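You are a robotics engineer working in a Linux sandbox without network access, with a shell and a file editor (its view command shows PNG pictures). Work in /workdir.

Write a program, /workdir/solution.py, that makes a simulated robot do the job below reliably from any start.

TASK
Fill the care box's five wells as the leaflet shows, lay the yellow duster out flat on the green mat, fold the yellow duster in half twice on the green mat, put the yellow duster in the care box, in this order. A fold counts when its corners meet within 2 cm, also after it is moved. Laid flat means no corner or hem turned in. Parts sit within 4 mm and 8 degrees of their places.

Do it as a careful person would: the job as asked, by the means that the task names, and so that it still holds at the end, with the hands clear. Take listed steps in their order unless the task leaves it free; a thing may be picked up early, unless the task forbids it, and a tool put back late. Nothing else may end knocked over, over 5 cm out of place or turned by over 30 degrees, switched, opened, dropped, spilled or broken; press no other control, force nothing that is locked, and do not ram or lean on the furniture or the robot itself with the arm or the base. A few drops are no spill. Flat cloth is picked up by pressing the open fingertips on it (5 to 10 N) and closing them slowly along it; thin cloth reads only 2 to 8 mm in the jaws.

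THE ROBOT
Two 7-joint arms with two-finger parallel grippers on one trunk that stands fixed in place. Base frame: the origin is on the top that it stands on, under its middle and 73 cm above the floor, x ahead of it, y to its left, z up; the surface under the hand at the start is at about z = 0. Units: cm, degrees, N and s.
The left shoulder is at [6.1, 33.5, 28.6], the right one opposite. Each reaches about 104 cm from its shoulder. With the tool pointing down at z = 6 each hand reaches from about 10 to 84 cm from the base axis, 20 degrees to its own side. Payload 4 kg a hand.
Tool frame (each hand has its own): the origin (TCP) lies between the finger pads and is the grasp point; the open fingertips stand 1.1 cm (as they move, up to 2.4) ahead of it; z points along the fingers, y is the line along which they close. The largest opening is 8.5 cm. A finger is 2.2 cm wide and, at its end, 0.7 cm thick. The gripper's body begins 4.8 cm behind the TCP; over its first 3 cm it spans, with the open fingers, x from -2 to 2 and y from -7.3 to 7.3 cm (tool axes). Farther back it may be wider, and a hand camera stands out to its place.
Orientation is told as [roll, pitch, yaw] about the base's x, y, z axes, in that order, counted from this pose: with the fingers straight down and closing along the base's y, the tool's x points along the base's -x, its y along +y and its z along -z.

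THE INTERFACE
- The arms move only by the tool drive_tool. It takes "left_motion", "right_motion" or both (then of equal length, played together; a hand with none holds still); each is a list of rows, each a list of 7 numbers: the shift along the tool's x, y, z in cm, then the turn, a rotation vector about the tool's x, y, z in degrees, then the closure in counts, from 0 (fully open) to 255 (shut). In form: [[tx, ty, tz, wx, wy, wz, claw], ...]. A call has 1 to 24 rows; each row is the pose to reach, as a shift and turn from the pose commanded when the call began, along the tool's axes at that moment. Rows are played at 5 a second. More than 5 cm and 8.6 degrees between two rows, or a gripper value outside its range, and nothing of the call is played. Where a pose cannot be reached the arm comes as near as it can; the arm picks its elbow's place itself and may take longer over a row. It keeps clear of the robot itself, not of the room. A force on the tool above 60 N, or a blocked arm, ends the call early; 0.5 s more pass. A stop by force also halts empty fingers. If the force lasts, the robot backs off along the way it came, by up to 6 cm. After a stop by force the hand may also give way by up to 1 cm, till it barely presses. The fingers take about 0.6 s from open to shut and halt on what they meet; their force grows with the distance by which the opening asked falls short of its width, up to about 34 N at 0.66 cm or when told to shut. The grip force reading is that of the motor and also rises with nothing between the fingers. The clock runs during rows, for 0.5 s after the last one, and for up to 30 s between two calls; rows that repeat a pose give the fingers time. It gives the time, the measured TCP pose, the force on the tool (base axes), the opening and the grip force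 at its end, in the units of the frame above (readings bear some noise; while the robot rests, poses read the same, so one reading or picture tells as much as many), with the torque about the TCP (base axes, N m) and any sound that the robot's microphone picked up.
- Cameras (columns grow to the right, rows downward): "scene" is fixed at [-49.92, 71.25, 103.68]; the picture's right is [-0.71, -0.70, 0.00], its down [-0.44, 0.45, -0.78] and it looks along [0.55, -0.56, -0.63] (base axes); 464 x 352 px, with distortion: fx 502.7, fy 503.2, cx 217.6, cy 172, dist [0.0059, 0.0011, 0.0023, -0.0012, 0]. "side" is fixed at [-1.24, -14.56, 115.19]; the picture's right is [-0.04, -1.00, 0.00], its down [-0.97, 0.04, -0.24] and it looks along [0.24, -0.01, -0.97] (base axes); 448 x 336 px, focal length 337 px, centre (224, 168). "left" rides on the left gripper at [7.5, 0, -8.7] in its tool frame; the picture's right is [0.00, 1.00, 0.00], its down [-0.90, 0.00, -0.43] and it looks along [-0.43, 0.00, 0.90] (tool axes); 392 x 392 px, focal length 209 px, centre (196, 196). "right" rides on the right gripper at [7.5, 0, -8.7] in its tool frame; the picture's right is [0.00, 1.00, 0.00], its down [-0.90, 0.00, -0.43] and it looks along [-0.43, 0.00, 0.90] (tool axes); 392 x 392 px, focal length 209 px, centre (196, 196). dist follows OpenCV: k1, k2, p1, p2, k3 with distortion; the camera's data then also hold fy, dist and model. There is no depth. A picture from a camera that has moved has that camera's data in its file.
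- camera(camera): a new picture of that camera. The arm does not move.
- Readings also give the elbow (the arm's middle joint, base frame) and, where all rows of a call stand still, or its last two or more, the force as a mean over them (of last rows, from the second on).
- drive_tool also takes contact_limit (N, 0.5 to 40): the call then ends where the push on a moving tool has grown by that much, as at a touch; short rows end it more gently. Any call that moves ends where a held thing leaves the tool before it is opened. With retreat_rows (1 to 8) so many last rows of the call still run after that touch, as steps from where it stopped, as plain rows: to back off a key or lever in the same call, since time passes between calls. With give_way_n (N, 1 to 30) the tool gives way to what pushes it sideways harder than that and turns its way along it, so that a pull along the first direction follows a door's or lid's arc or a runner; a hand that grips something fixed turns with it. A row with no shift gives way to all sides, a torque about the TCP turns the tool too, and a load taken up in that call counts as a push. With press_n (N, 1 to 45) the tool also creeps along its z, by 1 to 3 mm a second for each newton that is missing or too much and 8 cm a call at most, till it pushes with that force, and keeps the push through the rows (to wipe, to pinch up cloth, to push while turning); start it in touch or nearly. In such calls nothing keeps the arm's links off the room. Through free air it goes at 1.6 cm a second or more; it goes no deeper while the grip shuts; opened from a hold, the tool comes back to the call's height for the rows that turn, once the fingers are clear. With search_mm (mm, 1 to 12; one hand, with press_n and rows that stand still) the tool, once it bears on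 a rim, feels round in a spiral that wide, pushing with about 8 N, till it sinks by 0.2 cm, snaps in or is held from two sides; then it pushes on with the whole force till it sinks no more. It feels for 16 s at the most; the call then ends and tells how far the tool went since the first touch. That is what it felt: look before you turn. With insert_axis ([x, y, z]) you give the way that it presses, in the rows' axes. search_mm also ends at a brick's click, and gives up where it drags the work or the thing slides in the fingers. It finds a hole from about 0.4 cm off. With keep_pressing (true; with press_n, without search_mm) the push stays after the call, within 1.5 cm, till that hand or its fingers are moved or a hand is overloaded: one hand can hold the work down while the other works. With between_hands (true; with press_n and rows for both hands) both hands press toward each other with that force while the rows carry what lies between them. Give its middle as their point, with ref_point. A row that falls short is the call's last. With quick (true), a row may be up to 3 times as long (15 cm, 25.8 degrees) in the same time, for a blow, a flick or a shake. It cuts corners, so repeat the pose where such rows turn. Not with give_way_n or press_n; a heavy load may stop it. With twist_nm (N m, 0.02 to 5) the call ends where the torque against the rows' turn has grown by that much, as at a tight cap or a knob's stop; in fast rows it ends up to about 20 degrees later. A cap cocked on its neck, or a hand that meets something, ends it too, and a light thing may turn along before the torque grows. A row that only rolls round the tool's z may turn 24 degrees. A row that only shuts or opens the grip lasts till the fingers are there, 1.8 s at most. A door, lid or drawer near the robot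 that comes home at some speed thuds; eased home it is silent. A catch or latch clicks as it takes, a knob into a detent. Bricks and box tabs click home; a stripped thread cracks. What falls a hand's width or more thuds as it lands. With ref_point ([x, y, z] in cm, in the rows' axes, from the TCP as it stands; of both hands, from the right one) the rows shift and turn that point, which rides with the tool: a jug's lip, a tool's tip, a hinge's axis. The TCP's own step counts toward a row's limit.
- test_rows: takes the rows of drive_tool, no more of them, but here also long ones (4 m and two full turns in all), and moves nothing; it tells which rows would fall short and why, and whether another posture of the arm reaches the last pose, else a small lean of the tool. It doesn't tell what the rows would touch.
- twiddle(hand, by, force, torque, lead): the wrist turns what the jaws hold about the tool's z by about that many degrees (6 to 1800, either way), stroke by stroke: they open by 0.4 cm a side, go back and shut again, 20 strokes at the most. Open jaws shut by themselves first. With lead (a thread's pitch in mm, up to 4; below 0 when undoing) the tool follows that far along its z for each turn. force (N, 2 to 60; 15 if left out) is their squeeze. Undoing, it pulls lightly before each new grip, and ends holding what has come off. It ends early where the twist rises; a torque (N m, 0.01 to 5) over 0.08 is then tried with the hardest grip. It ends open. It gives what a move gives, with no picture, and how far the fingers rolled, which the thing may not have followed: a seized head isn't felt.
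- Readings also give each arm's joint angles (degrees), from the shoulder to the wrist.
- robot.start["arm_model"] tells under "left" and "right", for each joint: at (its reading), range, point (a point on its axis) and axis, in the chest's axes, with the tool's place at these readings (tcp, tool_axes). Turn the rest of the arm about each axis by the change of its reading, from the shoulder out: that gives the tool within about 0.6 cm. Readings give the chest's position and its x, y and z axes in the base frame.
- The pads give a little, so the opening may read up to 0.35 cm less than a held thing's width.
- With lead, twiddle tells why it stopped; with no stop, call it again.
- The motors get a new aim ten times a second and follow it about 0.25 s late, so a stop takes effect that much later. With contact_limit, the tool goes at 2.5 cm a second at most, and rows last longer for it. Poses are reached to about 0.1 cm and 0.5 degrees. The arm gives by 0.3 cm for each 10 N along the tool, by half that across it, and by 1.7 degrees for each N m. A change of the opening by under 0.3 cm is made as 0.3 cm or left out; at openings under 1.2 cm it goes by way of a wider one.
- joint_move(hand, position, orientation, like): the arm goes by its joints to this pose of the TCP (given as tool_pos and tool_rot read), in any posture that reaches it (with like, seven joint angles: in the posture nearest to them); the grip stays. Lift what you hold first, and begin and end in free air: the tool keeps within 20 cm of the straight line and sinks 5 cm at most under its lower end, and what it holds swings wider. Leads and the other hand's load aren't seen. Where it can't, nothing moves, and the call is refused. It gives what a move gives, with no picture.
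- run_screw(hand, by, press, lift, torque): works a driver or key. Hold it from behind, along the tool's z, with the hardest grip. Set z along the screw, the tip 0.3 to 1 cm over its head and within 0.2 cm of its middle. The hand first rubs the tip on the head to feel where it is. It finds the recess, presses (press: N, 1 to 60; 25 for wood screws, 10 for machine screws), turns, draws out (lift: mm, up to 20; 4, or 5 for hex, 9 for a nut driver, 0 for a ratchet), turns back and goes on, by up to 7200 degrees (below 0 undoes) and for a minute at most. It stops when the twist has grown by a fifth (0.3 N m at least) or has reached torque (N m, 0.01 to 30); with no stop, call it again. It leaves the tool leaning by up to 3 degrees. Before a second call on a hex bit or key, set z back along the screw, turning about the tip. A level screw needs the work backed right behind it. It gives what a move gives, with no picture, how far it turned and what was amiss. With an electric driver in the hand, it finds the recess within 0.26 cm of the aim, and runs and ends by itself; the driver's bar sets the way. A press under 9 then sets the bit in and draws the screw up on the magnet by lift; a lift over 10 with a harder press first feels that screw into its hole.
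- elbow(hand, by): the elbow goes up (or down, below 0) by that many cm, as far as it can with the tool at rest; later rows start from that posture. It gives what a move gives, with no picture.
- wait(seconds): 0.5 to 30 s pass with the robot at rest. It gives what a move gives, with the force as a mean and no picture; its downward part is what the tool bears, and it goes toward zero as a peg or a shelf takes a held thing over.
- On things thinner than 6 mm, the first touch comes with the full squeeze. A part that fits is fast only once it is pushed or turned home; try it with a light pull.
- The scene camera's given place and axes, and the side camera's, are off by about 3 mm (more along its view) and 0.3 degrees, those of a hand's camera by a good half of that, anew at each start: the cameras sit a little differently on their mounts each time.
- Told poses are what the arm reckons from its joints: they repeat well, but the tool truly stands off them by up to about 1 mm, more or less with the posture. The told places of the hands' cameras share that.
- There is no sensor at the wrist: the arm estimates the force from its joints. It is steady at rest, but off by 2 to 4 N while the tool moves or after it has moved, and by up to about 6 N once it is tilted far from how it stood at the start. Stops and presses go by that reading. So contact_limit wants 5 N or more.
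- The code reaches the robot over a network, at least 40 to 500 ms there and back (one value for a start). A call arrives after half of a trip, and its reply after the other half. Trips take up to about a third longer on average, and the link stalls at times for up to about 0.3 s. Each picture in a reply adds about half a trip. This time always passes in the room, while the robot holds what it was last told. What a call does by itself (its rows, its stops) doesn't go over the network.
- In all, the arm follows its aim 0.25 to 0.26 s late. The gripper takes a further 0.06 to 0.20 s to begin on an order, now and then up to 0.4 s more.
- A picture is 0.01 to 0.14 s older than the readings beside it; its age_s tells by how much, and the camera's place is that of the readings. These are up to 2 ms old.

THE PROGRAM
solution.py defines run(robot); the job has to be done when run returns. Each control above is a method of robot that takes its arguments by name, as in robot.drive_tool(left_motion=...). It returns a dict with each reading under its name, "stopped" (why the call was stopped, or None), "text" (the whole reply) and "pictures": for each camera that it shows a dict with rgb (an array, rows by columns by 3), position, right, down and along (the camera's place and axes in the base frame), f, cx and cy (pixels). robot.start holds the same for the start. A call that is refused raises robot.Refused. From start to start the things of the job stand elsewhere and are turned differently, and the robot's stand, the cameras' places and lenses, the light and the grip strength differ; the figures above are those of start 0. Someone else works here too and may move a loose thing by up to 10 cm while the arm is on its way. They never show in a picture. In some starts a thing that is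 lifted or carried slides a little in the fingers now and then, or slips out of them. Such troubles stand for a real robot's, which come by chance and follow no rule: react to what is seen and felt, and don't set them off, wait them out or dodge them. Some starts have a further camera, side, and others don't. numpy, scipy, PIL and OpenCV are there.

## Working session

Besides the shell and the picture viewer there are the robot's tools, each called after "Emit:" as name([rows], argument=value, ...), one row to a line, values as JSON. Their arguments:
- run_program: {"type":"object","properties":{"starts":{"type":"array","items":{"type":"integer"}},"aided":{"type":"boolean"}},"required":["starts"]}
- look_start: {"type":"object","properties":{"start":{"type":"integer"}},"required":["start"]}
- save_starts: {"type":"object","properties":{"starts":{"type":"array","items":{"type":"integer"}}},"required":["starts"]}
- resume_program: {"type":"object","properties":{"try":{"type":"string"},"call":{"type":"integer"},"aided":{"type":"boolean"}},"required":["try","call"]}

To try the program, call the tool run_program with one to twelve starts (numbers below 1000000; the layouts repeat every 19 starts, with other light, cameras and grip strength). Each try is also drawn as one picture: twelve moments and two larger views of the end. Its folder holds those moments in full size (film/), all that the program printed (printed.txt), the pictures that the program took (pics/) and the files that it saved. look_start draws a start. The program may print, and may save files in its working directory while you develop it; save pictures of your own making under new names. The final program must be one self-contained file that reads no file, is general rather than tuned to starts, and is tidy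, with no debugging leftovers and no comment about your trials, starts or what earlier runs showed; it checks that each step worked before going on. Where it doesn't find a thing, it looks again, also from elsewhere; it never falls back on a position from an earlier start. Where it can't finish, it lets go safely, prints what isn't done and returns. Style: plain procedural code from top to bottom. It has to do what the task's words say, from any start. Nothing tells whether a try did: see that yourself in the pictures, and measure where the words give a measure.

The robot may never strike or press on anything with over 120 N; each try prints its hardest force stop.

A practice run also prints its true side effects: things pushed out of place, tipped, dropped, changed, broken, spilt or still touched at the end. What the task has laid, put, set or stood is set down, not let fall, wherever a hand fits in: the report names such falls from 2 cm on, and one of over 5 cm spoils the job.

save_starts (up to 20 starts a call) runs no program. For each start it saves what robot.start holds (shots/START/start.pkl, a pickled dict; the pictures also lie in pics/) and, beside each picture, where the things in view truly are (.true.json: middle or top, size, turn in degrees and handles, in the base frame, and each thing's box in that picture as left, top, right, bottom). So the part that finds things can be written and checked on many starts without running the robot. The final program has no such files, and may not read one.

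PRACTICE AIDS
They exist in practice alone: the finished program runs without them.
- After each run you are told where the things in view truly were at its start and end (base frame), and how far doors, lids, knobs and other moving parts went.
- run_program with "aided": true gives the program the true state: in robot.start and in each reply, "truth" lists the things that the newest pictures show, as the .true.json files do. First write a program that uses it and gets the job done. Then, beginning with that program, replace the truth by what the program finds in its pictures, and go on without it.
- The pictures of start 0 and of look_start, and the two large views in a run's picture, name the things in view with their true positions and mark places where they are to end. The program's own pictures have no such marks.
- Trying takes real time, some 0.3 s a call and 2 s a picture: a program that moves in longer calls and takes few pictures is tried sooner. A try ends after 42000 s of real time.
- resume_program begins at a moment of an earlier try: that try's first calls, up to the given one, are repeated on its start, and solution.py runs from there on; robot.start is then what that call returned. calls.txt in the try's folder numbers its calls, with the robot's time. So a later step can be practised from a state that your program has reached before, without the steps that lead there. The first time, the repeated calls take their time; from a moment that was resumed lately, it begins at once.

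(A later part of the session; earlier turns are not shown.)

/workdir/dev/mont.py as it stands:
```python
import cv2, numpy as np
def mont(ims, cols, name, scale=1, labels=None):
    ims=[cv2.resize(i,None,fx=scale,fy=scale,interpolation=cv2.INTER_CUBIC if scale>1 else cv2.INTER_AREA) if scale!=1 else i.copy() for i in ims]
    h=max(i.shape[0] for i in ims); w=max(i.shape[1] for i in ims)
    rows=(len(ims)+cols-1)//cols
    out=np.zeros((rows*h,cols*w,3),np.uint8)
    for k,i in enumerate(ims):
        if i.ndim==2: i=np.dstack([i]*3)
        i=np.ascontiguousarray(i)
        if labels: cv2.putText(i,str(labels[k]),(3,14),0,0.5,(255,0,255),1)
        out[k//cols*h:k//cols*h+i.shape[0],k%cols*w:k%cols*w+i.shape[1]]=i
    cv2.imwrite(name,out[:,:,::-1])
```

```bash
cd /workdir; for s in 1 2 8; do echo "=== $s"; grep -E "op[0-9] duster|flatness|spread w|MISSED|STOPPED|down duster|ironed|laid duster|heap duster" runs/012_start$s/log.txt | cut -c1-220; done
```

```text
=== 1
[ 15.1|  47|4] heap duster ([[41.5, 45.8, 0.1], [32.3, 39.0, 0.1], [19.2, 40.4, 0.1], [35.4, 51.7, 0.1]], 7.5, 0.33)
[ 35.5| 334|10] laid duster ([[43.6, -2.7, 0.3], [35.1, 5.8, 0.3], [39.1, 23.8, 0.5], [48.3, 14.9, 0.3]], 5.0, 0.23)
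[ 41.0| 365|13] op0 duster ([[44.9, -2.5, 0.3], [35.1, 5.8, 0.4], [39.1, 23.8, 0.5], [48.5, 14.9, 0.3]], 5.4, 0.24)
[ 41.0| 365|13] flatness [39.9  8.7  0. ] a -8.8 size 13.9 29.2 cut 8.4 area 221
[ 51.3| 480|17] spread w 23.9 spin -13 clean 0 final 0
[ 58.4| 586|19] laid duster ([[26.6, 0.3, 0.8], [34.5, 2.3, 0.9], [26.4, 27.4, 1.7], [38.2, 6.3, 0.7]], 4.6, 0.29)
[ 64.6| 621|22] op1 duster ([[26.9, -1.3, 0.3], [34.5, 2.3, 0.9], [26.0, 27.8, 0.8], [38.2, 6.1, 0.9]], 5.0, 0.32)
[ 64.6| 621|22] flatness [29.7 11.2  0. ] a -6.3 size 16.8 32.0 cut 9.8 area 302
[ 79.9| 763|26] MISSED 0 ['left']
[ 87.9| 860|30] spread w 17.8 spin -40 clean 0 final 0
[ 91.6| 906|31] STOPPED stopped in row 16 (left hand): the held thing left the tool; the commanded pose is now the measured one
[ 95.5| 949|32] laid duster ([[41.4, -1.9, 0.3], [56.4, -3.7, 2.5], [42.9, 6.5, 0.8], [25.2, -3.1, 0.7]], 4.9, 0.27)
[100.9| 976|35] op2 duster ([[41.4, -1.9, 0.3], [56.9, -4.2, 1.1], [44.1, 6.5, 1.4], [26.1, -2.6, 0.4]], 4.8, 0.28)
[100.9| 976|35] flatness [39.8 -0.2  0. ] a 0.0 size 34.2 11.1 cut 4.5 area 246
[116.1|1136|39] MISSED 0 ['left']
[128.8|1297|43] spread w 28.7 spin -84 clean 0 final 0
[136.7|1395|45] laid duster ([[37.4, 15.0, 0.3], [27.4, -6.2, 0.5], [46.2, 13.8, 0.4], [23.1, 27.7, 0.3]], 4.1, 0.42)
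[147.9|1433|49] op3 duster ([[37.4, 15.0, 0.3], [27.5, -7.6, 0.3], [46.2, 13.8, 0.4], [21.1, 25.4, 0.3]], 3.9, 0.46)
[147.9|1433|49] flatness [26.7 11.3  0. ] a -37.3 size 27.2 28.3 cut 17.4 area 438
[161.6|1550|53] spread w 23.4 spin 41 clean 0 final 0
[169.1|1621|55] laid duster ([[43.1, -0.9, 0.3], [25.8, -2.2, 2.0], [27.4, 25.6, 1.2], [46.8, 23.9, 0.3]], 3.5, 0.66)
[174.6|1644|58] op4 duster ([[43.1, -0.9, 0.3], [27.3, -1.9, 0.3], [27.6, 26.4, 1.4], [46.8, 23.9, 0.3]], 3.4, 0.67)
[174.6|1644|58] flatness [34.7 11.9  0. ] a -3.4 size 25.6 29.0 cut 3.4 area 653
[187.8|1761|62] spread w 22.2 spin 9 clean 0 final 0
[194.6|1835|64] laid duster ([[26.6, 2.2, 1.0], [47.2, -5.3, 0.3], [50.7, 25.8, 1.0], [26.8, 25.9, 0.5]], 2.7, 0.78)
[202.2|1875|67] op5 duster ([[26.1, 3.0, 0.4], [46.9, -5.3, 0.3], [50.7, 25.8, 1.0], [26.8, 26.0, 0.4]], 2.7, 0.78)
[202.2|1875|67] flatness [35.8 11.8  0. ] a -4.8 size 26.7 31.2 cut 3.3 area 776
[217.4|1968|71] spread w 28.6 spin 7 clean 1 final 1
[224.0|2027|73] laid duster ([[25.1, -2.8, 1.6], [52.0, -3.9, 2.0], [52.1, 27.7, 1.8], [26.3, 26.8, 1.6]], 4.9, 0.86)
[225.4|2038|74] down duster ([[25.0, -2.6, 1.6], [50.8, -3.8, 0.3], [51.0, 27.7, 0.3], [27.0, 27.3, 1.6]], 2.9, 0.83)
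[228.1|2060|75] ironed left [54.68, 27.33, 2.52] F [-2.7, 2.6, 4.1] gap 4.76 gf 1.4 q [ 9 45  4 97 -5 39 87]
[228.1|2060|75] ironed right [54.55, -1.67, 2.51] F [-1.6, -0.3, 5.5] gap 4.68 gf 0.8 q [36 53  6 77 -7 50 62]
[232.9|2076|78] op6 duster ([[26.2, -1.2, 1.6], [57.2, -3.8, 0.4], [56.4, 27.7, 0.8], [29.7, 28.4, 1.6]], 2.1, 0.94)
[232.9|2076|78] flatness [42.1 12.8  0. ] a -2.9 size 31.3 31.8 cut 2.6 area 929
[246.4|2186|82] spread w 27.5 spin -86 clean 1 final 0
[254.0|2255|84] laid duster ([[24.3, 28.0, 0.9], [24.9, -2.9, 0.3], [52.1, -4.1, 0.8], [51.1, 26.1, 1.5]], 2.6, 0.88)
[260.2|2280|87] op7 duster ([[22.2, 27.3, 0.3], [22.4, -2.4, 0.3], [52.0, -4.1, 0.8], [51.1, 26.1, 1.5]], 2.9, 0.9)
[260.2|2280|87] flatness [37.  11.9  0. ] a 0.7 size 29.5 31.7 cut 1.6 area 883
=== 2
[ 19.5|  57|4] heap duster ([[44.3, 60.2, 0.1], [35.4, 55.1, 0.1], [23.4, 60.8, 0.1], [39.6, 67.0, -4.5]], 5.2, 0.32)
[ 41.0| 350|10] laid duster ([[42.0, 6.9, 0.6], [40.4, 21.7, 0.3], [38.8, 38.9, 0.3], [44.4, 23.2, 0.3]], 4.1, 0.37)
[ 46.3| 383|13] op0 duster ([[43.7, 7.2, 1.9], [40.4, 21.7, 0.3], [38.8, 38.9, 0.4], [44.4, 23.2, 0.3]], 5.2, 0.4)
[ 46.3| 383|13] flatness [44.1 21.7  0. ] a 6.8 size 15.3 35.1 cut 6.6 area 384
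[ 69.7| 649|17] spread w 29.7 spin -7 clean 0 final 0
[ 76.8| 742|19] laid duster ([[24.8, 8.8, 3.3], [33.3, 15.5, 0.5], [25.2, 41.0, 2.6], [43.8, 18.4, 0.8]], 5.4, 0.39)
[ 82.7| 774|22] op1 duster ([[24.1, 6.9, 2.7], [33.3, 15.5, 0.5], [23.1, 41.1, 1.5], [43.8, 18.4, 0.8]], 4.4, 0.43)
[ 82.7| 774|22] flatness [25.7 24.7  0. ] a 32.0 size 24.7 30.3 cut 16.1 area 409
[111.7|1029|26] spread w 25.5 spin -43 clean 0 final 0
[120.1|1137|28] laid duster ([[58.6, 38.8, 1.1], [46.1, 26.8, 2.5], [25.5, 36.7, 0.3], [48.8, 24.0, 1.8]], 4.6, 0.47)
[125.7|1169|31] op2 duster ([[58.6, 38.8, 1.1], [46.2, 26.7, 2.6], [21.9, 37.3, 0.3], [48.8, 24.0, 1.8]], 3.3, 0.48)
[125.7|1169|31] flatness [40.  36.8  0. ] a -29.7 size 30.6 25.2 cut 16.8 area 459
[142.9|1343|35] spread w 31.3 spin 79 clean 0 final 0
[150.7|1434|37] laid duster ([[27.1, 42.0, 1.7], [35.9, 26.3, 2.6], [26.1, 5.4, 0.3], [39.0, 27.2, 0.5]], 3.0, 0.36)
[157.2|1462|40] op3 duster ([[25.2, 42.7, 1.7], [35.7, 26.3, 2.6], [25.5, 5.2, 0.3], [39.5, 27.2, 0.5]], 2.9, 0.38)
[157.2|1462|40] flatness [33.  23.5  0. ] a -2.5 size 19.1 38.3 cut 13.8 area 363
[183.7|1677|44] spread w 21.5 spin -43 clean 0 final 0
[192.1|1769|46] laid duster ([[26.4, 35.4, 2.1], [50.7, 30.5, 2.4], [47.6, 17.4, 1.1], [25.0, 11.5, 0.8]], 2.7, 0.67)
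[198.9|1808|49] op4 duster ([[27.2, 35.3, 1.0], [50.7, 30.5, 2.4], [47.6, 17.4, 1.1], [25.3, 11.8, 1.0]], 3.5, 0.67)
[198.9|1808|49] flatness [37.6 22.1  0. ] a -3.8 size 28.4 25.7 cut 4.1 area 649
[219.5|1986|53] spread w 21.7 spin -83 clean 0 final 0
[227.2|2062|55] laid duster ([[25.4, 33.6, 2.0], [25.4, 9.7, 0.7], [47.4, 4.4, 1.2], [46.7, 33.8, 3.0]], 3.3, 0.72)
[239.6|2115|59] op5 duster ([[26.3, 31.9, 2.0], [25.1, 9.5, 1.6], [47.4, 4.4, 1.1], [46.2, 33.7, 3.0]], 3.4, 0.73)
[239.6|2115|59] flatness [35.9 21.   0. ] a -5.7 size 26.6 30.8 cut 4.4 area 716
[254.5|2238|63] spread w 22.0 spin -73 clean 0 final 0
[262.3|2313|65] laid duster ([[47.5, 29.3, 2.0], [23.5, 32.9, 2.0], [23.5, 8.2, 1.1], [51.3, 15.2, 2.8]], 2.8, 0.71)
[267.4|2335|68] op6 duster ([[47.6, 29.3, 1.9], [20.8, 32.2, 1.5], [22.7, 8.6, 0.4], [51.2, 15.3, 2.8]], 2.8, 0.76)
[267.4|2335|68] flatness [35.7 24.7  0. ] a 7.9 size 31.1 26.4 cut 3.3 area 745
[283.2|2438|72] spread w 26.2 spin 79 clean 1 final 1
[291.0|2509|74] laid duster ([[27.0, 39.3, 0.3], [25.1, 8.7, 0.3], [51.9, 6.4, 1.6], [52.9, 36.4, 1.8]], 4.7, 0.84)
[292.5|2523|75] down duster ([[27.2, 39.3, 0.3], [25.6, 8.6, 0.3], [50.9, 6.6, 0.4], [50.7, 35.9, 1.3]], 2.2, 0.81)
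[295.1|2545|76] ironed left [54.64, 35.86, 2.54] F [-0.7, -1.1, 1.6] gap 4.64 gf 0.3 q [ -7  45  -6  97   7  38 -92]
[295.1|2545|76] ironed right [54.54, 9.13, 2.56] F [-0.5, 0.3, 3.6] gap 4.68 gf 0.1 q [43 61  5 58 -5 61 52]
[300.4|2560|79] op7 duster ([[31.4, 38.0, 0.3], [31.9, 7.1, 0.3], [58.3, 6.6, 0.3], [58.2, 35.8, 1.4]], 3.0, 0.86)
[300.4|2560|79] flatness [45.4 22.5  0. ] a 0.0 size 28.0 32.1 cut 1.7 area 858
=== 8
[ 20.3|  61|4] heap duster ([[38.8, 63.4, 0.1], [32.6, 56.1, 0.1], [20.1, 58.3, 0.1], [35.5, 66.8, -3.7]], 5.4, 0.3)
[ 42.5| 377|10] laid duster ([[46.1, 6.5, 0.3], [37.7, 16.3, 0.5], [37.5, 28.6, 0.3], [46.7, 20.2, 0.3]], 5.8, 0.27)
[ 49.0| 426|13] op0 duster ([[45.9, 5.6, 0.3], [37.7, 16.1, 0.5], [37.5, 28.4, 0.3], [46.7, 20.0, 0.3]], 5.2, 0.3)
[ 49.0| 426|13] flatness [42.4 17.   0. ] a 10.1 size 15.2 29.8 cut 6.9 area 290
[ 64.9| 595|17] spread w 22.6 spin -25 clean 0 final 0
[ 72.5| 695|19] laid duster ([[24.7, 9.7, 0.6], [35.5, 20.0, 0.3], [26.6, 38.6, 1.0], [40.3, 23.0, 0.3]], 4.5, 0.34)
[ 77.9| 724|22] op1 duster ([[25.3, 8.5, 0.6], [35.5, 20.0, 0.3], [26.3, 38.7, 0.8], [40.3, 23.0, 0.3]], 4.3, 0.35)
[ 77.9| 724|22] flatness [32.  22.3  0. ] a -6.2 size 20.6 31.2 cut 9.4 area 341
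[ 94.7| 901|26] spread w 19.4 spin -52 clean 0 final 0
[102.6| 995|28] laid duster ([[47.4, 5.8, 0.8], [50.7, 34.2, 0.3], [27.2, 37.4, 0.3], [27.7, 11.5, 1.1]], 3.1, 0.71)
[114.5|1055|32] op2 duster ([[47.3, 5.8, 0.8], [50.7, 34.2, 0.3], [28.7, 38.4, 0.7], [28.7, 12.1, 0.5]], 3.7, 0.69)
[114.5|1055|32] flatness [36.8 21.7  0. ] a -7.3 size 24.7 30.1 cut 1.4 area 682
[126.0|1151|36] spread w 24.3 spin 6 clean 0 final 0
[133.3|1223|38] laid duster ([[27.2, 7.9, 1.3], [27.7, 36.6, 2.0], [52.1, 35.2, 1.0], [44.4, 7.8, 0.3]], 2.2, 0.81)
[139.6|1254|41] op3 duster ([[28.3, 8.7, 0.6], [28.9, 37.0, 0.9], [52.1, 35.2, 1.0], [44.4, 7.8, 0.3]], 2.6, 0.81)
[139.6|1254|41] flatness [36.6 21.3  0. ] a -6.9 size 27.6 31.5 cut 3.7 area 806
[150.9|1284|45] MISSED 0 []
[159.9|1308|49] MISSED 1 []
[178.4|1450|53] spread w 19.3 spin -84 clean 0 final 0
[186.8|1528|55] STOPPED stopped in row 15 (right hand): the arm was blocked; the commanded pose is now the measured one
[186.8|1528|55] laid duster ([[46.2, 29.5, 1.4], [28.1, 32.3, 4.2], [29.6, 12.0, 0.4], [47.1, 10.6, 2.3]], 4.2, 0.62)
[199.8|1583|59] op4 duster ([[46.6, 29.3, 1.1], [28.5, 30.3, 2.8], [29.6, 10.9, 0.5], [47.1, 10.6, 2.3]], 2.8, 0.65)
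[199.8|1583|59] flatness [35.5 22.8  0. ] a -2.4 size 25.2 27.8 cut 2.5 area 652
[214.4|1738|63] spread w 28.4 spin 46 clean 0 final 0
[222.8|1843|65] laid duster ([[28.9, 43.5, 1.1], [44.4, 19.8, 0.4], [27.0, 9.3, 1.8], [36.5, 24.3, 4.2]], 4.2, 0.42)
[228.9|1878|68] op5 duster ([[27.8, 44.1, 1.2], [44.4, 19.8, 0.4], [18.4, 9.5, 2.5], [36.4, 24.3, 4.2]], 4.2, 0.52)
[228.9|1878|68] flatness [24.6 24.7  0. ] a 35.2 size 30.3 29.8 cut 18.0 area 509
[246.7|2000|72] spread w 24.6 spin -34 clean 0 final 0
[255.0|2073|74] laid duster ([[26.8, 36.7, 2.1], [26.2, 6.9, 2.7], [52.7, 9.2, 0.3], [48.7, 39.8, 1.8]], 2.7, 0.86)
[261.8|2108|77] op6 duster ([[27.0, 36.7, 1.6], [23.3, 6.8, 1.4], [52.7, 9.2, 0.3], [48.7, 39.8, 1.8]], 2.1, 0.87)
[261.8|2108|77] flatness [36.2 23.2  0. ] a 5.6 size 30.0 31.6 cut 2.9 area 874
[278.5|2225|81] spread w 27.8 spin -6 clean 1 final 1
[286.3|2292|83] laid duster ([[25.0, 38.2, 0.3], [25.1, 6.7, 0.5], [51.8, 6.5, 1.5], [52.3, 38.1, 2.0]], 4.8, 0.86)
[287.9|2307|84] down duster ([[25.3, 37.9, 0.3], [25.7, 6.4, 0.6], [51.3, 6.6, 0.3], [51.0, 38.1, 0.4]], 2.0, 0.84)
[291.2|2339|85] ironed left [54.56, 36.56, 2.5] F [0.4, -0.3, 2.9] gap 5.64 gf 0.2 q [ 19  50  38  98 -40  46 -52]
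[291.2|2339|85] ironed right [54.64, 8.45, 2.57] F [-2.9, 1.0, 4.1] gap 4.47 gf 0.8 q [ 36  62 -10  58  10  62  44]
[297.5|2360|88] op7 duster ([[32.9, 38.5, 0.3], [32.6, 6.8, 0.6], [58.0, 6.6, 1.1], [57.7, 37.7, 2.2]], 2.2, 0.83)
[297.5|2360|88] flatness [45.2 22.5  0. ] a 0.0 size 25.6 32.2 cut 0.6 area 803
```

```bash
cd /workdir; cat dev/fv.py dev/pm.py; python3 dev/fv.py 'runs/012_start[1289]' 8 0.72 op
```

```text
import sys,glob; sys.path.insert(0,'dev')
exec(open('dev/lib1.py').read())
from mont import mont
ims=[];lab=[]
cols=int(sys.argv[2]); sc=float(sys.argv[3]); tags=sys.argv[4].split(','); half=float(sys.argv[5]) if len(sys.argv)>5 else 25
for d in sorted(glob.glob(sys.argv[1]),key=lambda d:int(d.split('start')[1])):
  for f in sorted(glob.glob(d+'/p[0-9]*.pkl')):
    if not any(t in f.split('/')[-1] for t in tags): continue
    D=pickle.load(open(f,'rb')); t=[t for t in D['truth'] or [] if 'duster' in t['name']]
    pic=D['pic']; m=t[0]['centre'] if t else pic['position']-pic['along']*pic['position'][2]/pic['along'][2]
    im,P=flat_view(pic,m,half,.4); im=im[::-1,::-1].copy()
    im=cv2.resize(im,None,fx=sc,fy=sc,interpolation=cv2.INTER_CUBIC)
    if t:
      for k,c in enumerate(t[0]['own_corners']):
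        c=np.array(c); c=pic['position']+(c-pic['position'])*(pic['position'][2]-.4)/(pic['position'][2]-c[2])
        q=(int((P[-1,-1,1]-c[1])/CELL*sc),int((P[-1,-1,0]-c[0])/CELL*sc))
        cv2.circle(im,q,3,[(255,0,0),(0,0,255),(255,0,255),(0,0,0)][k],1)
    ims.append(im); lab.append(d.split('start')[1]+' '+f.split('/')[-1][4:-4])
mont(ims,cols,'v/a.png',1,labels=lab)
import pickle,glob,sys
sys.path.insert(0,'dev')
from mont import *
def up(p):
    im=p['rgb']
    if im.shape[0]!=im.shape[1]: return im
    ref=np.array([1.,0,0]) if abs(p['along'][2])>0.7 else np.array([0,0,1.])
    v=[-p['down']@ref,p['right']@ref,p['down']@ref,-p['right']@ref]
    return np.rot90(im,int(np.argmax(v)))
if __name__=='__main__':
    cols=int(sys.argv[2]) if len(sys.argv)>2 else 4; sc=float(sys.argv[3]) if len(sys.argv)>3 else 1
    F=[]
    for d in sorted(glob.glob(sys.argv[1])):
        G=sorted(glob.glob(d+'/p[0-9]*.pkl'))
        if len(sys.argv)>4:
            a=sys.argv[4]
            G=eval('G['+a+']') if ':' in a else [G[i] for i in eval(a+',') if i<len(G)] if a[0] in '-0123456789' else [g for g in G if any(t in g.split('/')[-1] for t in a.split(','))]
        F+=G
    P=[pickle.load(open(f,'rb')) for f in F]
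    mont([up(p['pic']) for p in P],cols,'v/a.png',scale=sc,labels=[f.split('/')[-2].split('start')[1]+' '+f.split('/')[-1][:-4] for f in F])
```

View /workdir/v/a.png

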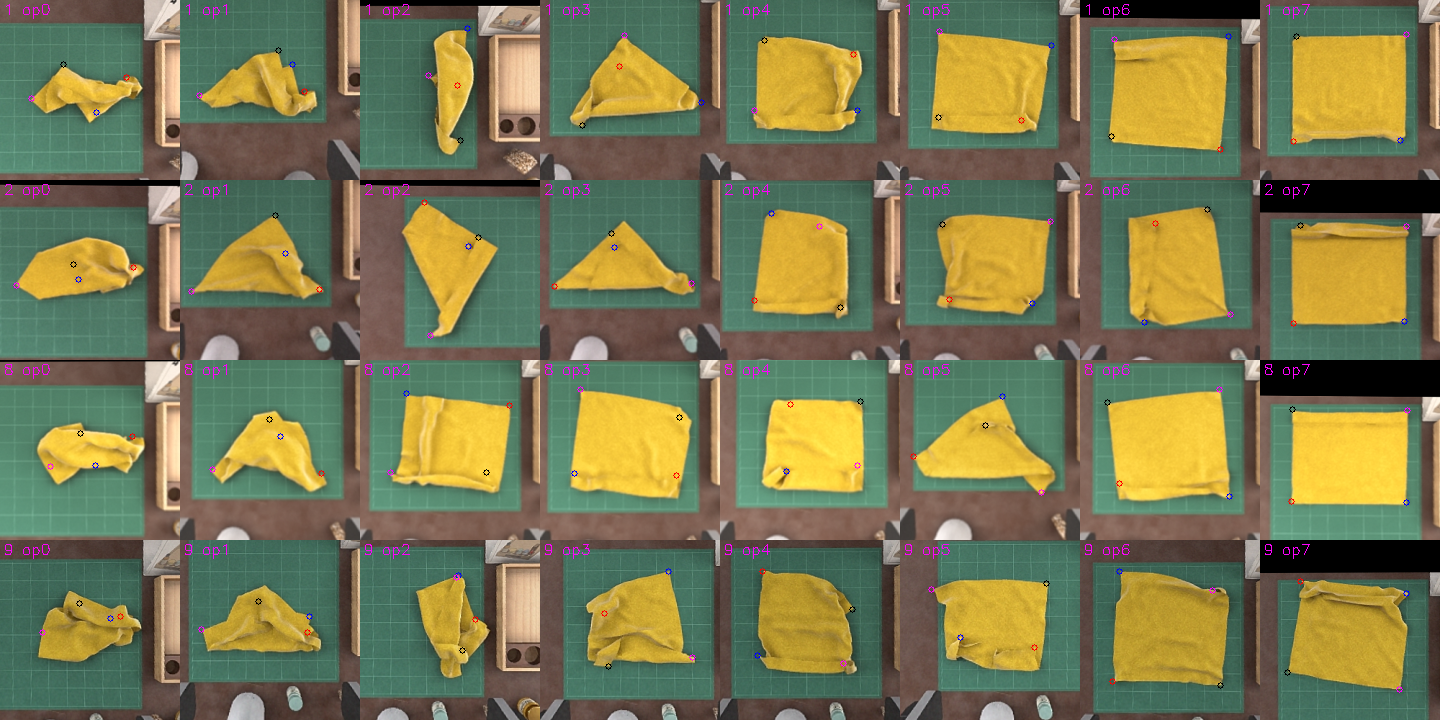

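```bash
cd /workdir; for s in 3 4 6 17; do echo "=== $s"; grep -E "op[0-9] duster|flatness|spread w|MISSED|STOPPED|down duster|ironed|VARIANT|SPREAD|fold|square|ridge|hang|inbox|end " runs/012_start$s/log.txt | cut -c1-200; done; python3 - <<'E'
import subprocess,os,glob
os.makedirs('/tmp/sel',exist_ok=True)
E
sed -i "s/for d in sorted(glob.glob(sys.argv\[1\]),key/for d in sorted([d for g in sys.argv[1].split('+') for d in glob.glob(g)],key/" dev/fv.py
python3 dev/fv.py 'runs/012_start[346]+runs/012_start17' 8 0.72 op,fold,end
```

```text
=== 3
[ 33.8| 249|9] hang duster ([[44.6, 52.7, 41.3], [42.4, 55.4, 34.6], [40.0, 58.3, 20.2], [46.2, 55.8, 26.1]], 48.1, 0.13)
[ 42.8| 352|13] op0 duster ([[44.8, 6.0, 0.3], [39.7, 16.9, 0.3], [39.7, 31.3, 0.3], [44.7, 23.5, 0.3]], 5.0, 0.33)
[ 42.8| 352|13] flatness [40.5 16.9  0. ] a -18.6 size 17.3 26.9 cut 8.2 area 316
[ 57.3| 564|17] spread w 21.8 spin -12 clean 0 final 0
[ 70.4| 709|22] op1 duster ([[26.7, 10.7, 3.0], [41.3, 24.1, 0.3], [24.4, 37.8, 2.5], [32.8, 28.4, 0.5]], 4.5, 0.37)
[ 70.4| 709|22] flatness [25.5 22.1  0. ] a -44.2 size 24.5 24.3 cut 13.4 area 359
[ 88.5| 919|26] spread w 17.7 spin -46 clean 0 final 0
[102.1|1076|31] op2 duster ([[37.7, 15.5, 0.3], [18.5, 16.2, 2.8], [26.2, 39.4, 1.1], [29.6, 28.0, 0.5]], 4.7, 0.28)
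[102.1|1076|31] flatness [28.7 26.4  0. ] a -5.1 size 20.4 24.8 cut 12.8 area 264
[112.5|1189|35] spread w 15.6 spin 82 clean 0 final 0
[120.6|1285|37] STOPPED stopped in row 15 (right hand): the arm was blocked; the commanded pose is now the measured one
[127.2|1327|40] op3 duster ([[27.8, 41.8, 1.7], [26.0, 12.6, 0.4], [43.2, 4.9, 1.5], [52.8, 34.0, 0.3]], 3.0, 0.81)
[127.2|1327|40] flatness [35.2 23.   0. ] a -17.1 size 27.9 31.2 cut 3.4 area 800
[141.3|1425|44] spread w 28.2 spin 18 clean 1 final 1
[150.1|1509|47] down duster ([[25.5, 38.5, 1.1], [25.5, 7.5, 0.3], [51.2, 7.5, 0.4], [50.9, 38.7, 0.3]], 2.6, 0.82)
[152.7|1530|48] ironed left [54.69, 36.89, 2.51] F [-2.1, -1.9, 7.0] gap 4.69 gf 0.3 q [ -1  45   6  97  -7  39 -79]
[152.7|1530|48] ironed right [54.83, 8.23, 2.54] F [-1.5, 0.9, 4.8] gap 4.65 gf 0.5 q [ 35  62 -13  59  13  60  42]
[157.2|1545|51] op4 duster ([[27.4, 34.7, 1.0], [32.2, 4.1, 0.3], [59.0, 8.1, 0.3], [58.3, 38.1, 0.3]], 3.3, 0.88)
[157.2|1545|51] flatness [44.5 21.4  0. ] a 7.5 size 30.9 32.0 cut 3.1 area 864
[173.3|1654|55] spread w 27.4 spin -9 clean 1 final 0
[186.4|1754|60] op5 duster ([[22.9, 38.7, 0.8], [21.8, 7.8, 0.3], [53.0, 6.3, 0.4], [53.3, 37.9, 0.3]], 1.5, 0.97)
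[186.4|1754|60] flatness [37.9 22.3  0. ] a -1.5 size 31.1 31.9 cut 1.0 area 957
[201.0|1871|64] ridge duster ([[25.0, 38.9, 0.9], [23.7, 7.9, 0.3], [49.8, 6.0, 0.3], [52.2, 37.4, 0.3]], 4.2, 0.85)
[203.1|1891|65] hang duster ([[24.6, 36.8, 3.3], [22.9, 5.7, 2.8], [26.0, 5.0, 3.5], [25.9, 36.2, 2.9]], 18.3, 0.11)
[212.2|1942|69] fold1 duster ([[36.6, 36.7, 1.1], [35.8, 6.0, 0.7], [36.7, 5.2, 0.8], [36.9, 36.3, 0.3]], 2.4, 0.49)
[212.2|1942|69] SPREAD [0.9, 1.2, 30.3, 30.7, 31.1, 31.5]
[212.2|1942|69] VARIANT 2
[212.2|1942|69] square [43.9 20.7  0. ] -0.0034942626953125 15.800164689965172 32.15164869056032
[227.6|2077|73] ridge duster ([[37.5, 33.8, 1.0], [35.7, 8.6, 0.6], [36.3, 7.7, 0.6], [37.9, 34.1, 0.3]], 4.6, 0.42)
[229.6|2099|74] hang duster ([[37.6, 34.8, 3.4], [36.3, 30.7, 4.7], [38.5, 31.6, 2.0], [39.7, 32.9, 1.1]], 18.7, 0.1)
[238.9|2180|79] fold2 duster ([[38.4, 21.7, 1.2], [36.4, 19.0, 0.3], [39.2, 22.6, 0.3], [40.8, 23.6, 0.4]], 3.4, 0.28)
[238.9|2180|79] SPREAD [1.5, 1.9, 3.2, 3.5, 4.6, 6.4]
[238.9|2180|79] square [45.3 14.2  0. ] -0.9135284423828125 17.56998735428276 18.24158172383512
[252.7|2282|86] inbox duster ([[37.0, -6.1, 1.8], [34.9, -7.7, 0.9], [37.8, -4.6, 0.9], [39.1, -4.2, 1.0]], 4.9, 0.25)
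[256.7|2303|89] end duster ([[37.1, -6.1, 1.8], [34.9, -7.7, 0.9], [37.8, -4.6, 0.9], [39.1, -4.1, 1.0]], 4.1, 0.28)
[256.7|2303|89] SPREAD [1.4, 1.9, 2.9, 2.9, 4.2, 5.5]
=== 4
[ 38.1| 307|9] hang duster ([[42.5, 63.1, 41.3], [41.5, 63.6, 21.6], [36.0, 63.4, 12.0], [47.4, 65.2, 26.3]], 47.4, 0.1)
[ 47.1| 402|13] op0 duster ([[41.3, 17.8, 0.3], [40.9, 35.9, 0.3], [32.5, 44.3, 1.5], [50.1, 36.7, 0.3]], 4.4, 0.31)
[ 47.1| 402|13] flatness [38.8 27.7  0. ] a -13.4 size 18.3 27.5 cut 12.1 area 292
[ 61.2| 576|17] spread w 25.6 spin -23 clean 0 final 0
[ 73.8| 707|22] op1 duster ([[26.1, 19.8, 0.4], [45.9, 30.1, 0.3], [25.6, 49.6, 0.3], [40.1, 26.4, 0.6]], 4.3, 0.45)
[ 73.8| 707|22] flatness [27.4 32.1  0. ] a 40.1 size 26.5 27.5 cut 16.0 area 431
[ 84.6| 818|26] spread w 21.4 spin 53 clean 0 final 0
[ 98.7| 950|31] op2 duster ([[23.4, 23.2, 1.1], [20.8, 45.6, 2.3], [51.7, 47.9, 0.3], [48.3, 18.8, 0.3]], 2.5, 0.82)
[ 98.7| 950|31] flatness [37.5 31.8  0. ] a 3.6 size 31.8 30.1 cut 4.4 area 800
[109.2| 980|35] MISSED 0 []
[116.4|1033|38] STOPPED stopped in row 1 (left hand): the arm was blocked (arm near the other arm); the commanded pose is now the measured one
[117.5|1045|39] STOPPED stopped in row 3 (left hand): the arm was blocked (arm near the other arm); the commanded pose is now the measured one
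[117.5|1045|39] MISSED 1 ['left']
[126.1|1151|43] spread w 26.0 spin 87 clean 1 final 0
[146.7|1292|49] op3 duster ([[51.0, 16.6, 0.3], [21.2, 18.3, 0.4], [21.0, 47.4, 0.3], [49.4, 45.9, 0.3]], 2.5, 0.91)
[146.7|1292|49] flatness [36.3 32.   0. ] a -0.0 size 30.4 31.2 cut 2.2 area 887
[161.4|1398|53] spread w 26.7 spin -3 clean 1 final 1
[169.3|1474|56] down duster ([[51.1, 16.9, 0.4], [25.9, 19.2, 1.0], [27.6, 50.2, 0.3], [51.1, 46.6, 0.3]], 2.4, 0.83)
[171.9|1500|57] ironed left [54.68, 46.01, 2.56] F [-2.6, 1.8, 4.7] gap 4.72 gf 0.5 q [ -6  47  15  94 -17  41 -61]
[171.9|1500|57] ironed right [54.8, 18.87, 2.6] F [-1.3, 0.6, 2.6] gap 4.64 gf 0.2 q [45 74 -6 28  6 78 42]
[176.5|1515|60] op4 duster ([[58.4, 16.7, 0.3], [32.8, 16.1, 1.0], [30.4, 47.1, 0.3], [58.5, 46.5, 0.3]], 2.6, 0.9)
[176.5|1515|60] flatness [46.2 32.1  0. ] a 3.5 size 29.5 31.8 cut 3.6 area 873
[188.2|1586|64] spread w 27.4 spin -5 clean 1 final 0
[201.5|1670|69] op5 duster ([[52.3, 16.5, 0.3], [22.0, 17.6, 0.3], [21.9, 48.3, 0.3], [52.6, 47.6, 0.3]], 1.5, 0.98)
[201.5|1670|69] flatness [37.6 32.1  0. ] a -0.4 size 31.1 31.6 cut 1.5 area 952
[211.8|1747|73] ridge duster ([[50.8, 16.5, 0.3], [23.8, 17.2, 0.6], [23.8, 48.5, 0.3], [50.9, 47.7, 0.3]], 4.2, 0.88)
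[214.0|1772|74] hang duster ([[24.5, 15.1, 3.0], [24.4, 15.8, 2.7], [24.9, 47.0, 2.8], [24.9, 45.8, 3.2]], 18.4, 0.1)
[222.6|1831|78] fold1 duster ([[36.9, 14.8, 0.4], [36.3, 15.4, 1.0], [36.2, 46.5, 2.0], [38.1, 45.6, 1.4]], 2.0, 0.52)
[222.6|1831|78] SPREAD [1.0, 2.2, 30.3, 30.8, 31.1, 31.7]
[222.6|1831|78] VARIANT 2
[222.6|1831|78] square [44.3 30.6  0. ] 0.3733963966369629 15.972348108272591 32.48112901050478
[232.1|1914|82] ridge duster ([[37.6, 17.2, 0.4], [37.2, 17.9, 1.0], [36.8, 44.2, 1.5], [38.4, 43.0, 1.1]], 5.2, 0.42)
[234.9|1948|83] hang duster ([[37.8, 41.4, 3.0], [36.4, 42.1, 4.7], [35.7, 44.8, 3.4], [37.9, 45.0, 3.3]], 19.1, 0.08)
[242.7|2010|88] fold2 duster ([[37.8, 31.9, 0.3], [36.4, 29.3, 0.3], [36.1, 31.8, 0.6], [38.4, 30.9, 0.9]], 2.8, 0.27)
[242.7|2010|88] SPREAD [1.3, 1.7, 2.5, 2.5, 2.6, 3.0]
[242.7|2010|88] square [44.1 23.2  0. ] -2.4949111938476562 16.214201780783526 17.119767139527063
[257.3|2117|95] inbox duster ([[36.8, 5.1, 0.9], [35.7, 3.0, 0.9], [35.4, 3.4, 1.6], [37.4, 4.2, 2.2]], 4.7, 0.24)
[261.2|2141|98] end duster ([[36.8, 5.1, 0.9], [35.7, 3.0, 0.9], [35.4, 3.4, 1.6], [37.4, 4.2, 2.2]], 3.8, 0.26)
[261.2|2141|98] SPREAD [0.9, 1.7, 2.2, 2.3, 2.4, 2.5]
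=== 6
[ 29.3| 229|9] hang duster ([[43.3, 44.7, 40.7], [39.2, 45.7, 34.9], [39.6, 46.6, 18.6], [45.2, 43.6, 25.0]], 46.8, 0.12)
[ 40.3| 349|13] op0 duster ([[43.8, -2.0, 0.3], [36.9, 7.1, 0.7], [40.6, 22.4, 0.4], [47.7, 11.8, 0.3]], 4.8, 0.34)
[ 40.3| 349|13] flatness [45.  8.  0.] a 5.5 size 16.8 28.5 cut 7.7 area 327
[ 53.5| 501|17] spread w 22.7 spin 1 clean 0 final 0
[ 68.5| 674|22] op1 duster ([[29.4, 0.6, 0.5], [35.3, 0.3, 0.3], [38.4, 25.9, 0.8], [37.2, 23.0, 0.6]], 4.4, 0.4)
[ 68.5| 674|22] flatness [30.7 11.7  0. ] a -1.2 size 15.8 28.8 cut 4.3 area 387
[ 81.7| 774|26] spread w 21.8 spin 7 clean 0 final 0
[ 96.9| 908|31] op2 duster ([[26.8, 9.8, 0.3], [24.6, -2.1, 1.5], [27.1, 26.4, 1.8], [18.9, 22.2, 2.7]], 3.4, 0.41)
[ 96.9| 908|31] flatness [29.4 13.   0. ] a 14.6 size 15.8 31.9 cut 3.6 area 403
[113.9|1062|35] MISSED 0 ['right']
[124.1|1209|39] spread w 25.3 spin -40 clean 0 final 0
[140.0|1356|44] op3 duster ([[37.4, -9.5, 0.1], [27.0, 5.7, 0.5], [30.8, 24.9, 2.5], [49.5, 19.6, 0.3]], 4.4, 0.69)
[140.0|1356|44] flatness [32.9  8.9  0. ] a -19.9 size 25.4 32.0 cut 6.9 area 685
[151.9|1434|48] spread w 27.7 spin 22 clean 1 final 1
[161.8|1522|51] down duster ([[50.9, -3.2, 0.3], [27.2, -0.4, 2.5], [26.1, 28.9, 0.3], [51.0, 28.3, 0.4]], 2.5, 0.81)
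[164.9|1544|52] ironed left [54.79, 26.62, 2.46] F [0.6, -1.7, -0.5] gap 4.65 gf 0.3 q [   3   46   -7   96    9   38 -105]
[164.9|1544|52] ironed right [54.6, -1.51, 2.51] F [-0.7, 0.8, 2.9] gap 4.72 gf 0.9 q [ 23  55 -18  76  19  52  44]
[171.7|1564|55] op4 duster ([[56.5, -2.6, 0.3], [27.5, 0.2, 2.5], [27.2, 29.6, 0.3], [57.2, 26.5, 0.3]], 3.2, 0.9)
[171.7|1564|55] flatness [42. 13.  0.] a -2.1 size 31.0 32.1 cut 2.5 area 898
[188.7|1674|59] MISSED 0 ['left']
[203.4|1820|63] spread w 24.7 spin 3 clean 0 final 0
[217.4|1923|68] op5 duster ([[50.1, -5.4, 0.3], [21.4, -2.2, 2.3], [21.4, 27.0, 1.0], [50.8, 26.3, 0.8]], 2.3, 0.89)
[217.4|1923|68] flatness [36.8 11.1  0. ] a -3.2 size 30.1 32.2 cut 1.8 area 870
[233.9|2029|72] spread w 27.8 spin 1 clean 1 final 1
[243.8|2111|75] down duster ([[50.9, -3.2, 0.4], [26.2, -1.9, 2.5], [24.8, 28.1, 0.6], [49.6, 28.3, 0.9]], 2.7, 0.81)
[246.8|2142|76] ironed left [54.75, 26.71, 2.39] F [-0.1, -0.2, 3.8] gap 4.72 gf 1.2 q [-13  51 -33  95  37  46  53]
[246.8|2142|76] ironed right [54.58, -1.72, 2.55] F [-3.0, 1.0, 1.9] gap 4.72 gf 0.0 q [ 24  55 -17  76  18  52  45]
[253.0|2165|79] op6 duster ([[58.1, -3.0, 0.3], [28.3, -0.8, 2.5], [27.9, 29.3, 0.5], [56.6, 28.0, 0.4]], 2.5, 0.94)
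[253.0|2165|79] flatness [43.6 12.9  0. ] a -1.2 size 30.9 32.1 cut 2.0 area 941
[271.2|2295|83] ridge duster ([[56.7, -3.2, 0.3], [30.6, -0.9, 2.5], [30.4, 29.2, 0.6], [56.1, 28.2, 0.4]], 4.2, 0.85)
[273.9|2318|84] hang duster ([[25.1, -5.2, 2.8], [22.3, -3.2, 3.1], [21.7, 26.6, 2.8], [24.4, 26.3, 3.4]], 18.4, 0.09)
[284.5|2378|88] fold1 duster ([[36.4, -5.1, 0.8], [36.8, -3.2, 2.7], [36.3, 26.5, 1.1], [37.2, 26.2, 0.7]], 2.7, 0.52)
[284.5|2378|88] SPREAD [1.0, 2.7, 29.5, 29.7, 31.3, 31.6]
[284.5|2378|88] VARIANT 1
[284.5|2378|88] square [44.6 10.4  0. ] -0.96331787109375 16.15783775174466 32.98197712368066
[301.3|2504|92] ridge duster ([[37.0, -2.9, 0.4], [37.7, -0.8, 2.7], [38.2, 24.4, 1.2], [39.0, 24.4, 0.8]], 4.4, 0.42)
[303.8|2525|93] hang duster ([[40.8, 21.1, 0.7], [37.1, 19.7, 6.4], [37.3, 24.9, 3.2], [42.2, 23.5, 0.3]], 19.4, 0.1)
[315.7|2602|98] fold2 duster ([[41.5, 14.1, 0.6], [38.1, 6.3, 0.3], [38.1, 11.7, 1.6], [43.0, 14.3, 1.4]], 3.5, 0.29)
[315.7|2602|98] SPREAD [1.7, 4.3, 5.6, 5.6, 8.5, 9.4]
[315.7|2602|98] square [45.1  3.6  0. ] -13.814277648925781 17.922230691099912 20.337735323916036
[334.6|2718|105] inbox duster ([[40.2, -11.9, 3.3], [35.2, -15.9, 0.9], [36.4, -15.0, 1.7], [41.6, -11.9, 4.1]], 4.1, 0.28)
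[340.2|2739|108] end duster ([[40.2, -11.9, 3.3], [35.2, -15.9, 0.9], [36.4, -15.0, 1.7], [41.6, -11.9, 4.1]], 4.1, 0.29)
[340.2|2739|108] SPREAD [1.6, 1.7, 5.2, 6.5, 6.8, 8.2]
=== 17
[ 31.6| 247|9] hang duster ([[41.9, 52.9, 44.2], [40.1, 52.1, 37.7], [42.4, 55.0, 23.4], [47.1, 55.7, 30.3]], 48.7, 0.1)
[ 42.3| 378|13] op0 duster ([[42.6, 5.0, 0.4], [39.5, 12.7, 0.3], [42.0, 26.3, 0.3], [45.9, 22.8, 0.4]], 5.5, 0.29)
[ 42.3| 378|13] flatness [41.1 12.6  0. ] a 21.9 size 15.6 26.8 cut 6.8 area 276
[ 53.4| 520|17] spread w 20.1 spin 2 clean 0 final 0
[ 68.3| 704|22] op1 duster ([[27.8, 9.5, 1.5], [33.1, 9.5, 1.8], [43.0, 22.7, 0.3], [27.4, 30.2, 0.6]], 5.7, 0.34)
[ 68.3| 704|22] flatness [28.8 15.9  0. ] a -23.2 size 20.9 23.9 cut 8.6 area 330
[ 85.9| 877|26] spread w 16.5 spin -71 clean 0 final 0
[ 94.9|1009|28] STOPPED stopped in row 15 (right hand): the arm was blocked; the commanded pose is now the measured one
[103.0|1069|31] op2 duster ([[39.8, 20.5, 0.7], [48.6, 13.0, 0.4], [32.1, 8.9, 0.6], [27.9, 25.9, 0.8]], 3.8, 0.47)
[103.0|1069|31] flatness [34.3 21.   0. ] a 14.0 size 23.7 24.1 cut 8.7 area 459
[112.2|1172|35] spread w 19.2 spin 75 clean 0 final 0
[115.9|1215|36] STOPPED stopped in row 16 (left hand): the held thing left the tool; the commanded pose is now the measured one
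[118.8|1243|37] STOPPED stopped in row 12 (right hand): the held thing left the tool; the commanded pose is now the measured one
[124.7|1262|40] op3 duster ([[66.7, 8.3, 0.1], [52.0, -0.7, 0.3], [41.4, 13.8, 1.2], [54.0, 10.8, 0.6]], 6.1, 0.31)
[124.7|1262|40] flatness [53.3  5.5  0. ] a 3.2 size 31.7 18.1 cut 8.9 area 298
[141.2|1434|44] spread w 25.7 spin -86 clean 0 final 0
[154.8|1556|49] op4 duster ([[28.9, -1.8, 0.5], [37.7, 19.7, 0.5], [26.1, 29.9, 4.5], [46.9, 22.9, 0.7]], 4.7, 0.59)
[154.8|1556|49] flatness [26.8 18.   0. ] a -35.1 size 28.1 31.1 cut 15.8 area 577
[164.4|1621|53] spread w 26.8 spin 36 clean 1 final 1
[173.3|1725|56] down duster ([[50.9, 2.2, 0.3], [27.0, 4.1, 0.3], [26.2, 33.5, 0.7], [51.2, 33.2, 0.3]], 2.2, 0.82)
[175.9|1752|57] ironed left [54.73, 31.07, 2.64] F [-2.1, 0.3, 2.4] gap 4.72 gf 0.4 q [  5  45   4  98  -5  38 -87]
[175.9|1752|57] ironed right [54.67, 3.73, 2.64] F [-1.2, 0.7, 0.9] gap 4.67 gf 0.0 q [ 32  58 -11  67  11  56  46]
[182.1|1772|60] op5 duster ([[55.6, 1.5, 0.3], [27.3, 5.9, 0.3], [29.1, 35.6, 0.7], [58.5, 32.6, 0.3]], 1.7, 0.96)
[182.1|1772|60] flatness [42.1 17.9  0. ] a -5.2 size 30.6 32.0 cut 1.9 area 944
[192.2|1846|64] ridge duster ([[54.1, 1.6, 0.5], [29.1, 6.6, 0.3], [32.0, 36.1, 0.6], [57.0, 33.0, 0.5]], 4.1, 0.85)
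[194.7|1870|65] hang duster ([[26.2, 0.2, 3.3], [25.3, 2.3, 3.9], [23.2, 32.5, 4.5], [25.6, 31.5, 2.5]], 18.3, 0.12)
[203.4|1925|69] fold1 duster ([[37.2, 0.0, 0.3], [36.6, 1.3, 0.3], [38.3, 32.4, 0.6], [36.2, 31.3, 0.3]], 2.0, 0.51)
[203.4|1925|69] SPREAD [1.4, 2.4, 30.0, 31.1, 31.3, 32.4]
[203.4|1925|69] VARIANT 3
[203.4|1925|69] square [44.2 15.9  0. ] 0.944486677646637 16.04857068507937 32.744918857944754
[214.6|2030|73] ridge duster ([[37.5, 1.8, 0.3], [36.8, 3.5, 0.3], [36.8, 29.7, 1.0], [35.8, 29.5, 0.3]], 4.6, 0.44)
[216.8|2056|74] hang duster ([[36.0, 28.4, 2.8], [35.9, 28.7, 5.4], [37.8, 30.6, 2.6], [36.3, 30.9, 2.7]], 18.7, 0.09)
[224.8|2129|79] fold2 duster ([[36.1, 16.2, 0.3], [36.9, 11.5, 0.5], [37.9, 17.5, 0.9], [36.1, 16.8, 0.4]], 2.5, 0.27)
[224.8|2129|79] SPREAD [0.6, 2.0, 2.3, 4.8, 5.4, 6.1]
[224.8|2129|79] square [43.8  8.8  0. ] 2.300083875656128 16.24886994909574 17.596339763131166
[239.6|2254|86] inbox duster ([[36.9, -10.0, 1.2], [37.4, -13.1, 1.3], [37.6, -9.8, 1.9], [36.9, -9.7, 1.3]], 4.5, 0.25)
[243.6|2272|89] end duster ([[36.9, -10.0, 1.2], [37.4, -13.1, 1.3], [37.6, -9.8, 1.9], [36.9, -9.7, 1.3]], 2.9, 0.27)
[243.6|2272|89] SPREAD [0.3, 0.9, 1.0, 3.1, 3.4, 3.4]
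```

View /workdir/v/a.png

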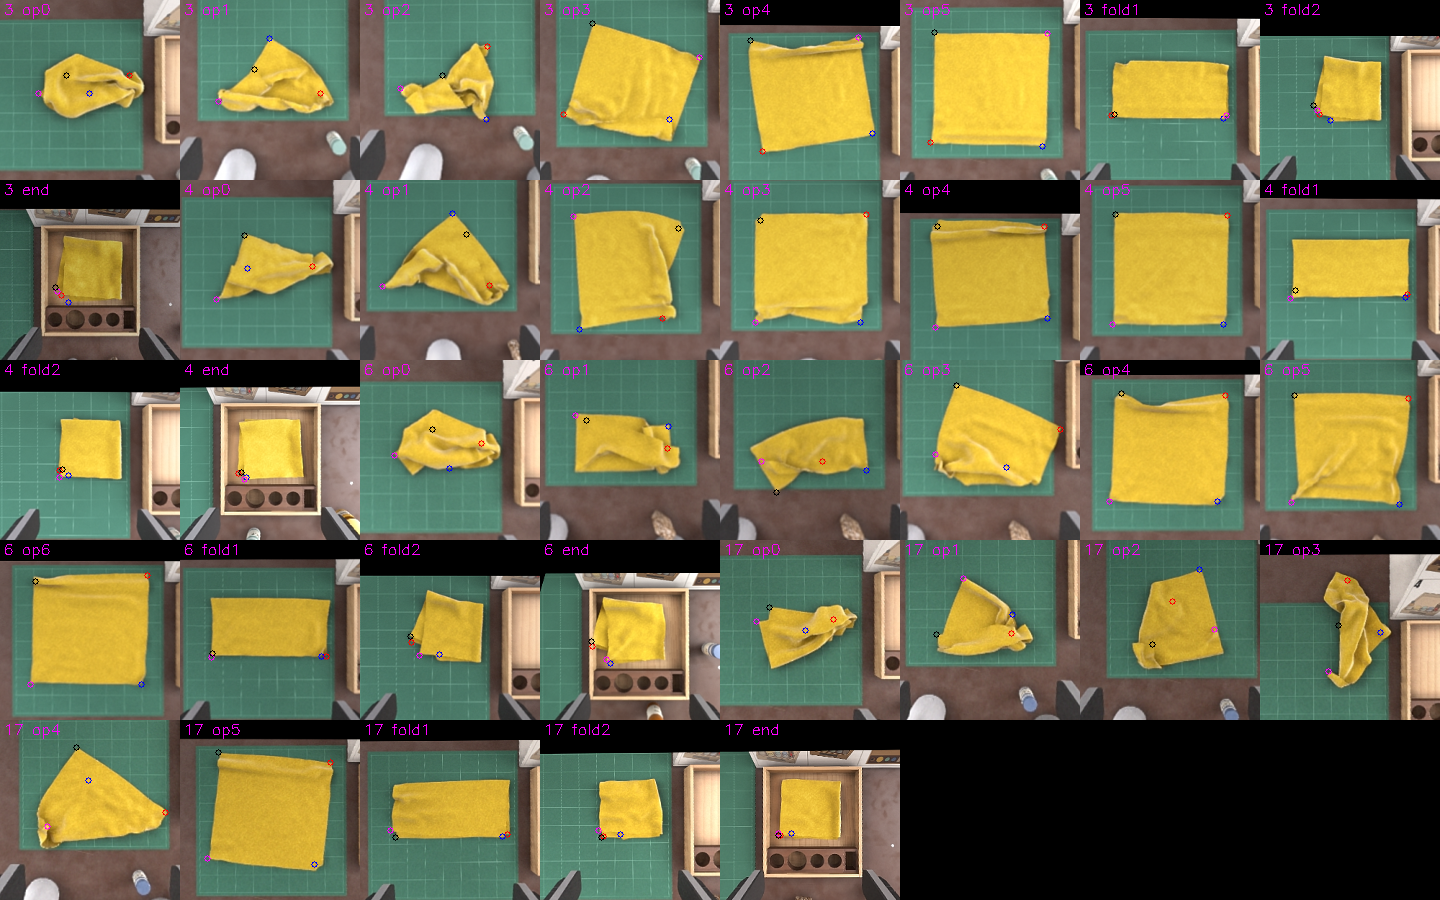

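```bash
cd /workdir; python3 dev/pm.py 'runs/012_start[346]' 4 1.0 fold,hang,end; ls runs/012_start4 runs/012_start4/film runs/012_start4/pics | head -80
```

```text
runs/012_start4:
calls.txt
film
film.png
log.txt
p01_heap.pkl
p02_op0.pkl
p03_op1.pkl
p04_op2.pkl
p05_op3.pkl
p06_op4.pkl
p07_op5.pkl
p08_fold1.pkl
p09_hang.pkl
p10_fold2.pkl
p11_ridge.pkl
p12_end.pkl
pics
printed.txt
solution.py

runs/012_start4/film:
00_0s.png
01_32s.png
02_44s.png
03_65s.png
04_83s.png
05_99s.png
06_119s.png
07_134s.png
08_168s.png
09_205s.png
10_230s.png
11_261s.png

runs/012_start4/pics:
000_left.json
000_left.png
000_right.json
000_right.png
000_scene.json
000_scene.png
000_side.json
000_side.png
006_left.json
006_left.png
018_left.json
018_left.png
031_left.json
031_left.png
044_left.json
044_left.png
068_left.json
068_left.png
081_left.json
081_left.png
092_left.json
092_left.png
103_left.json
103_left.png
110_left.json
110_left.png
115_left.json
115_left.png
121_right.json
121_right.png
126_right.json
126_right.png
```

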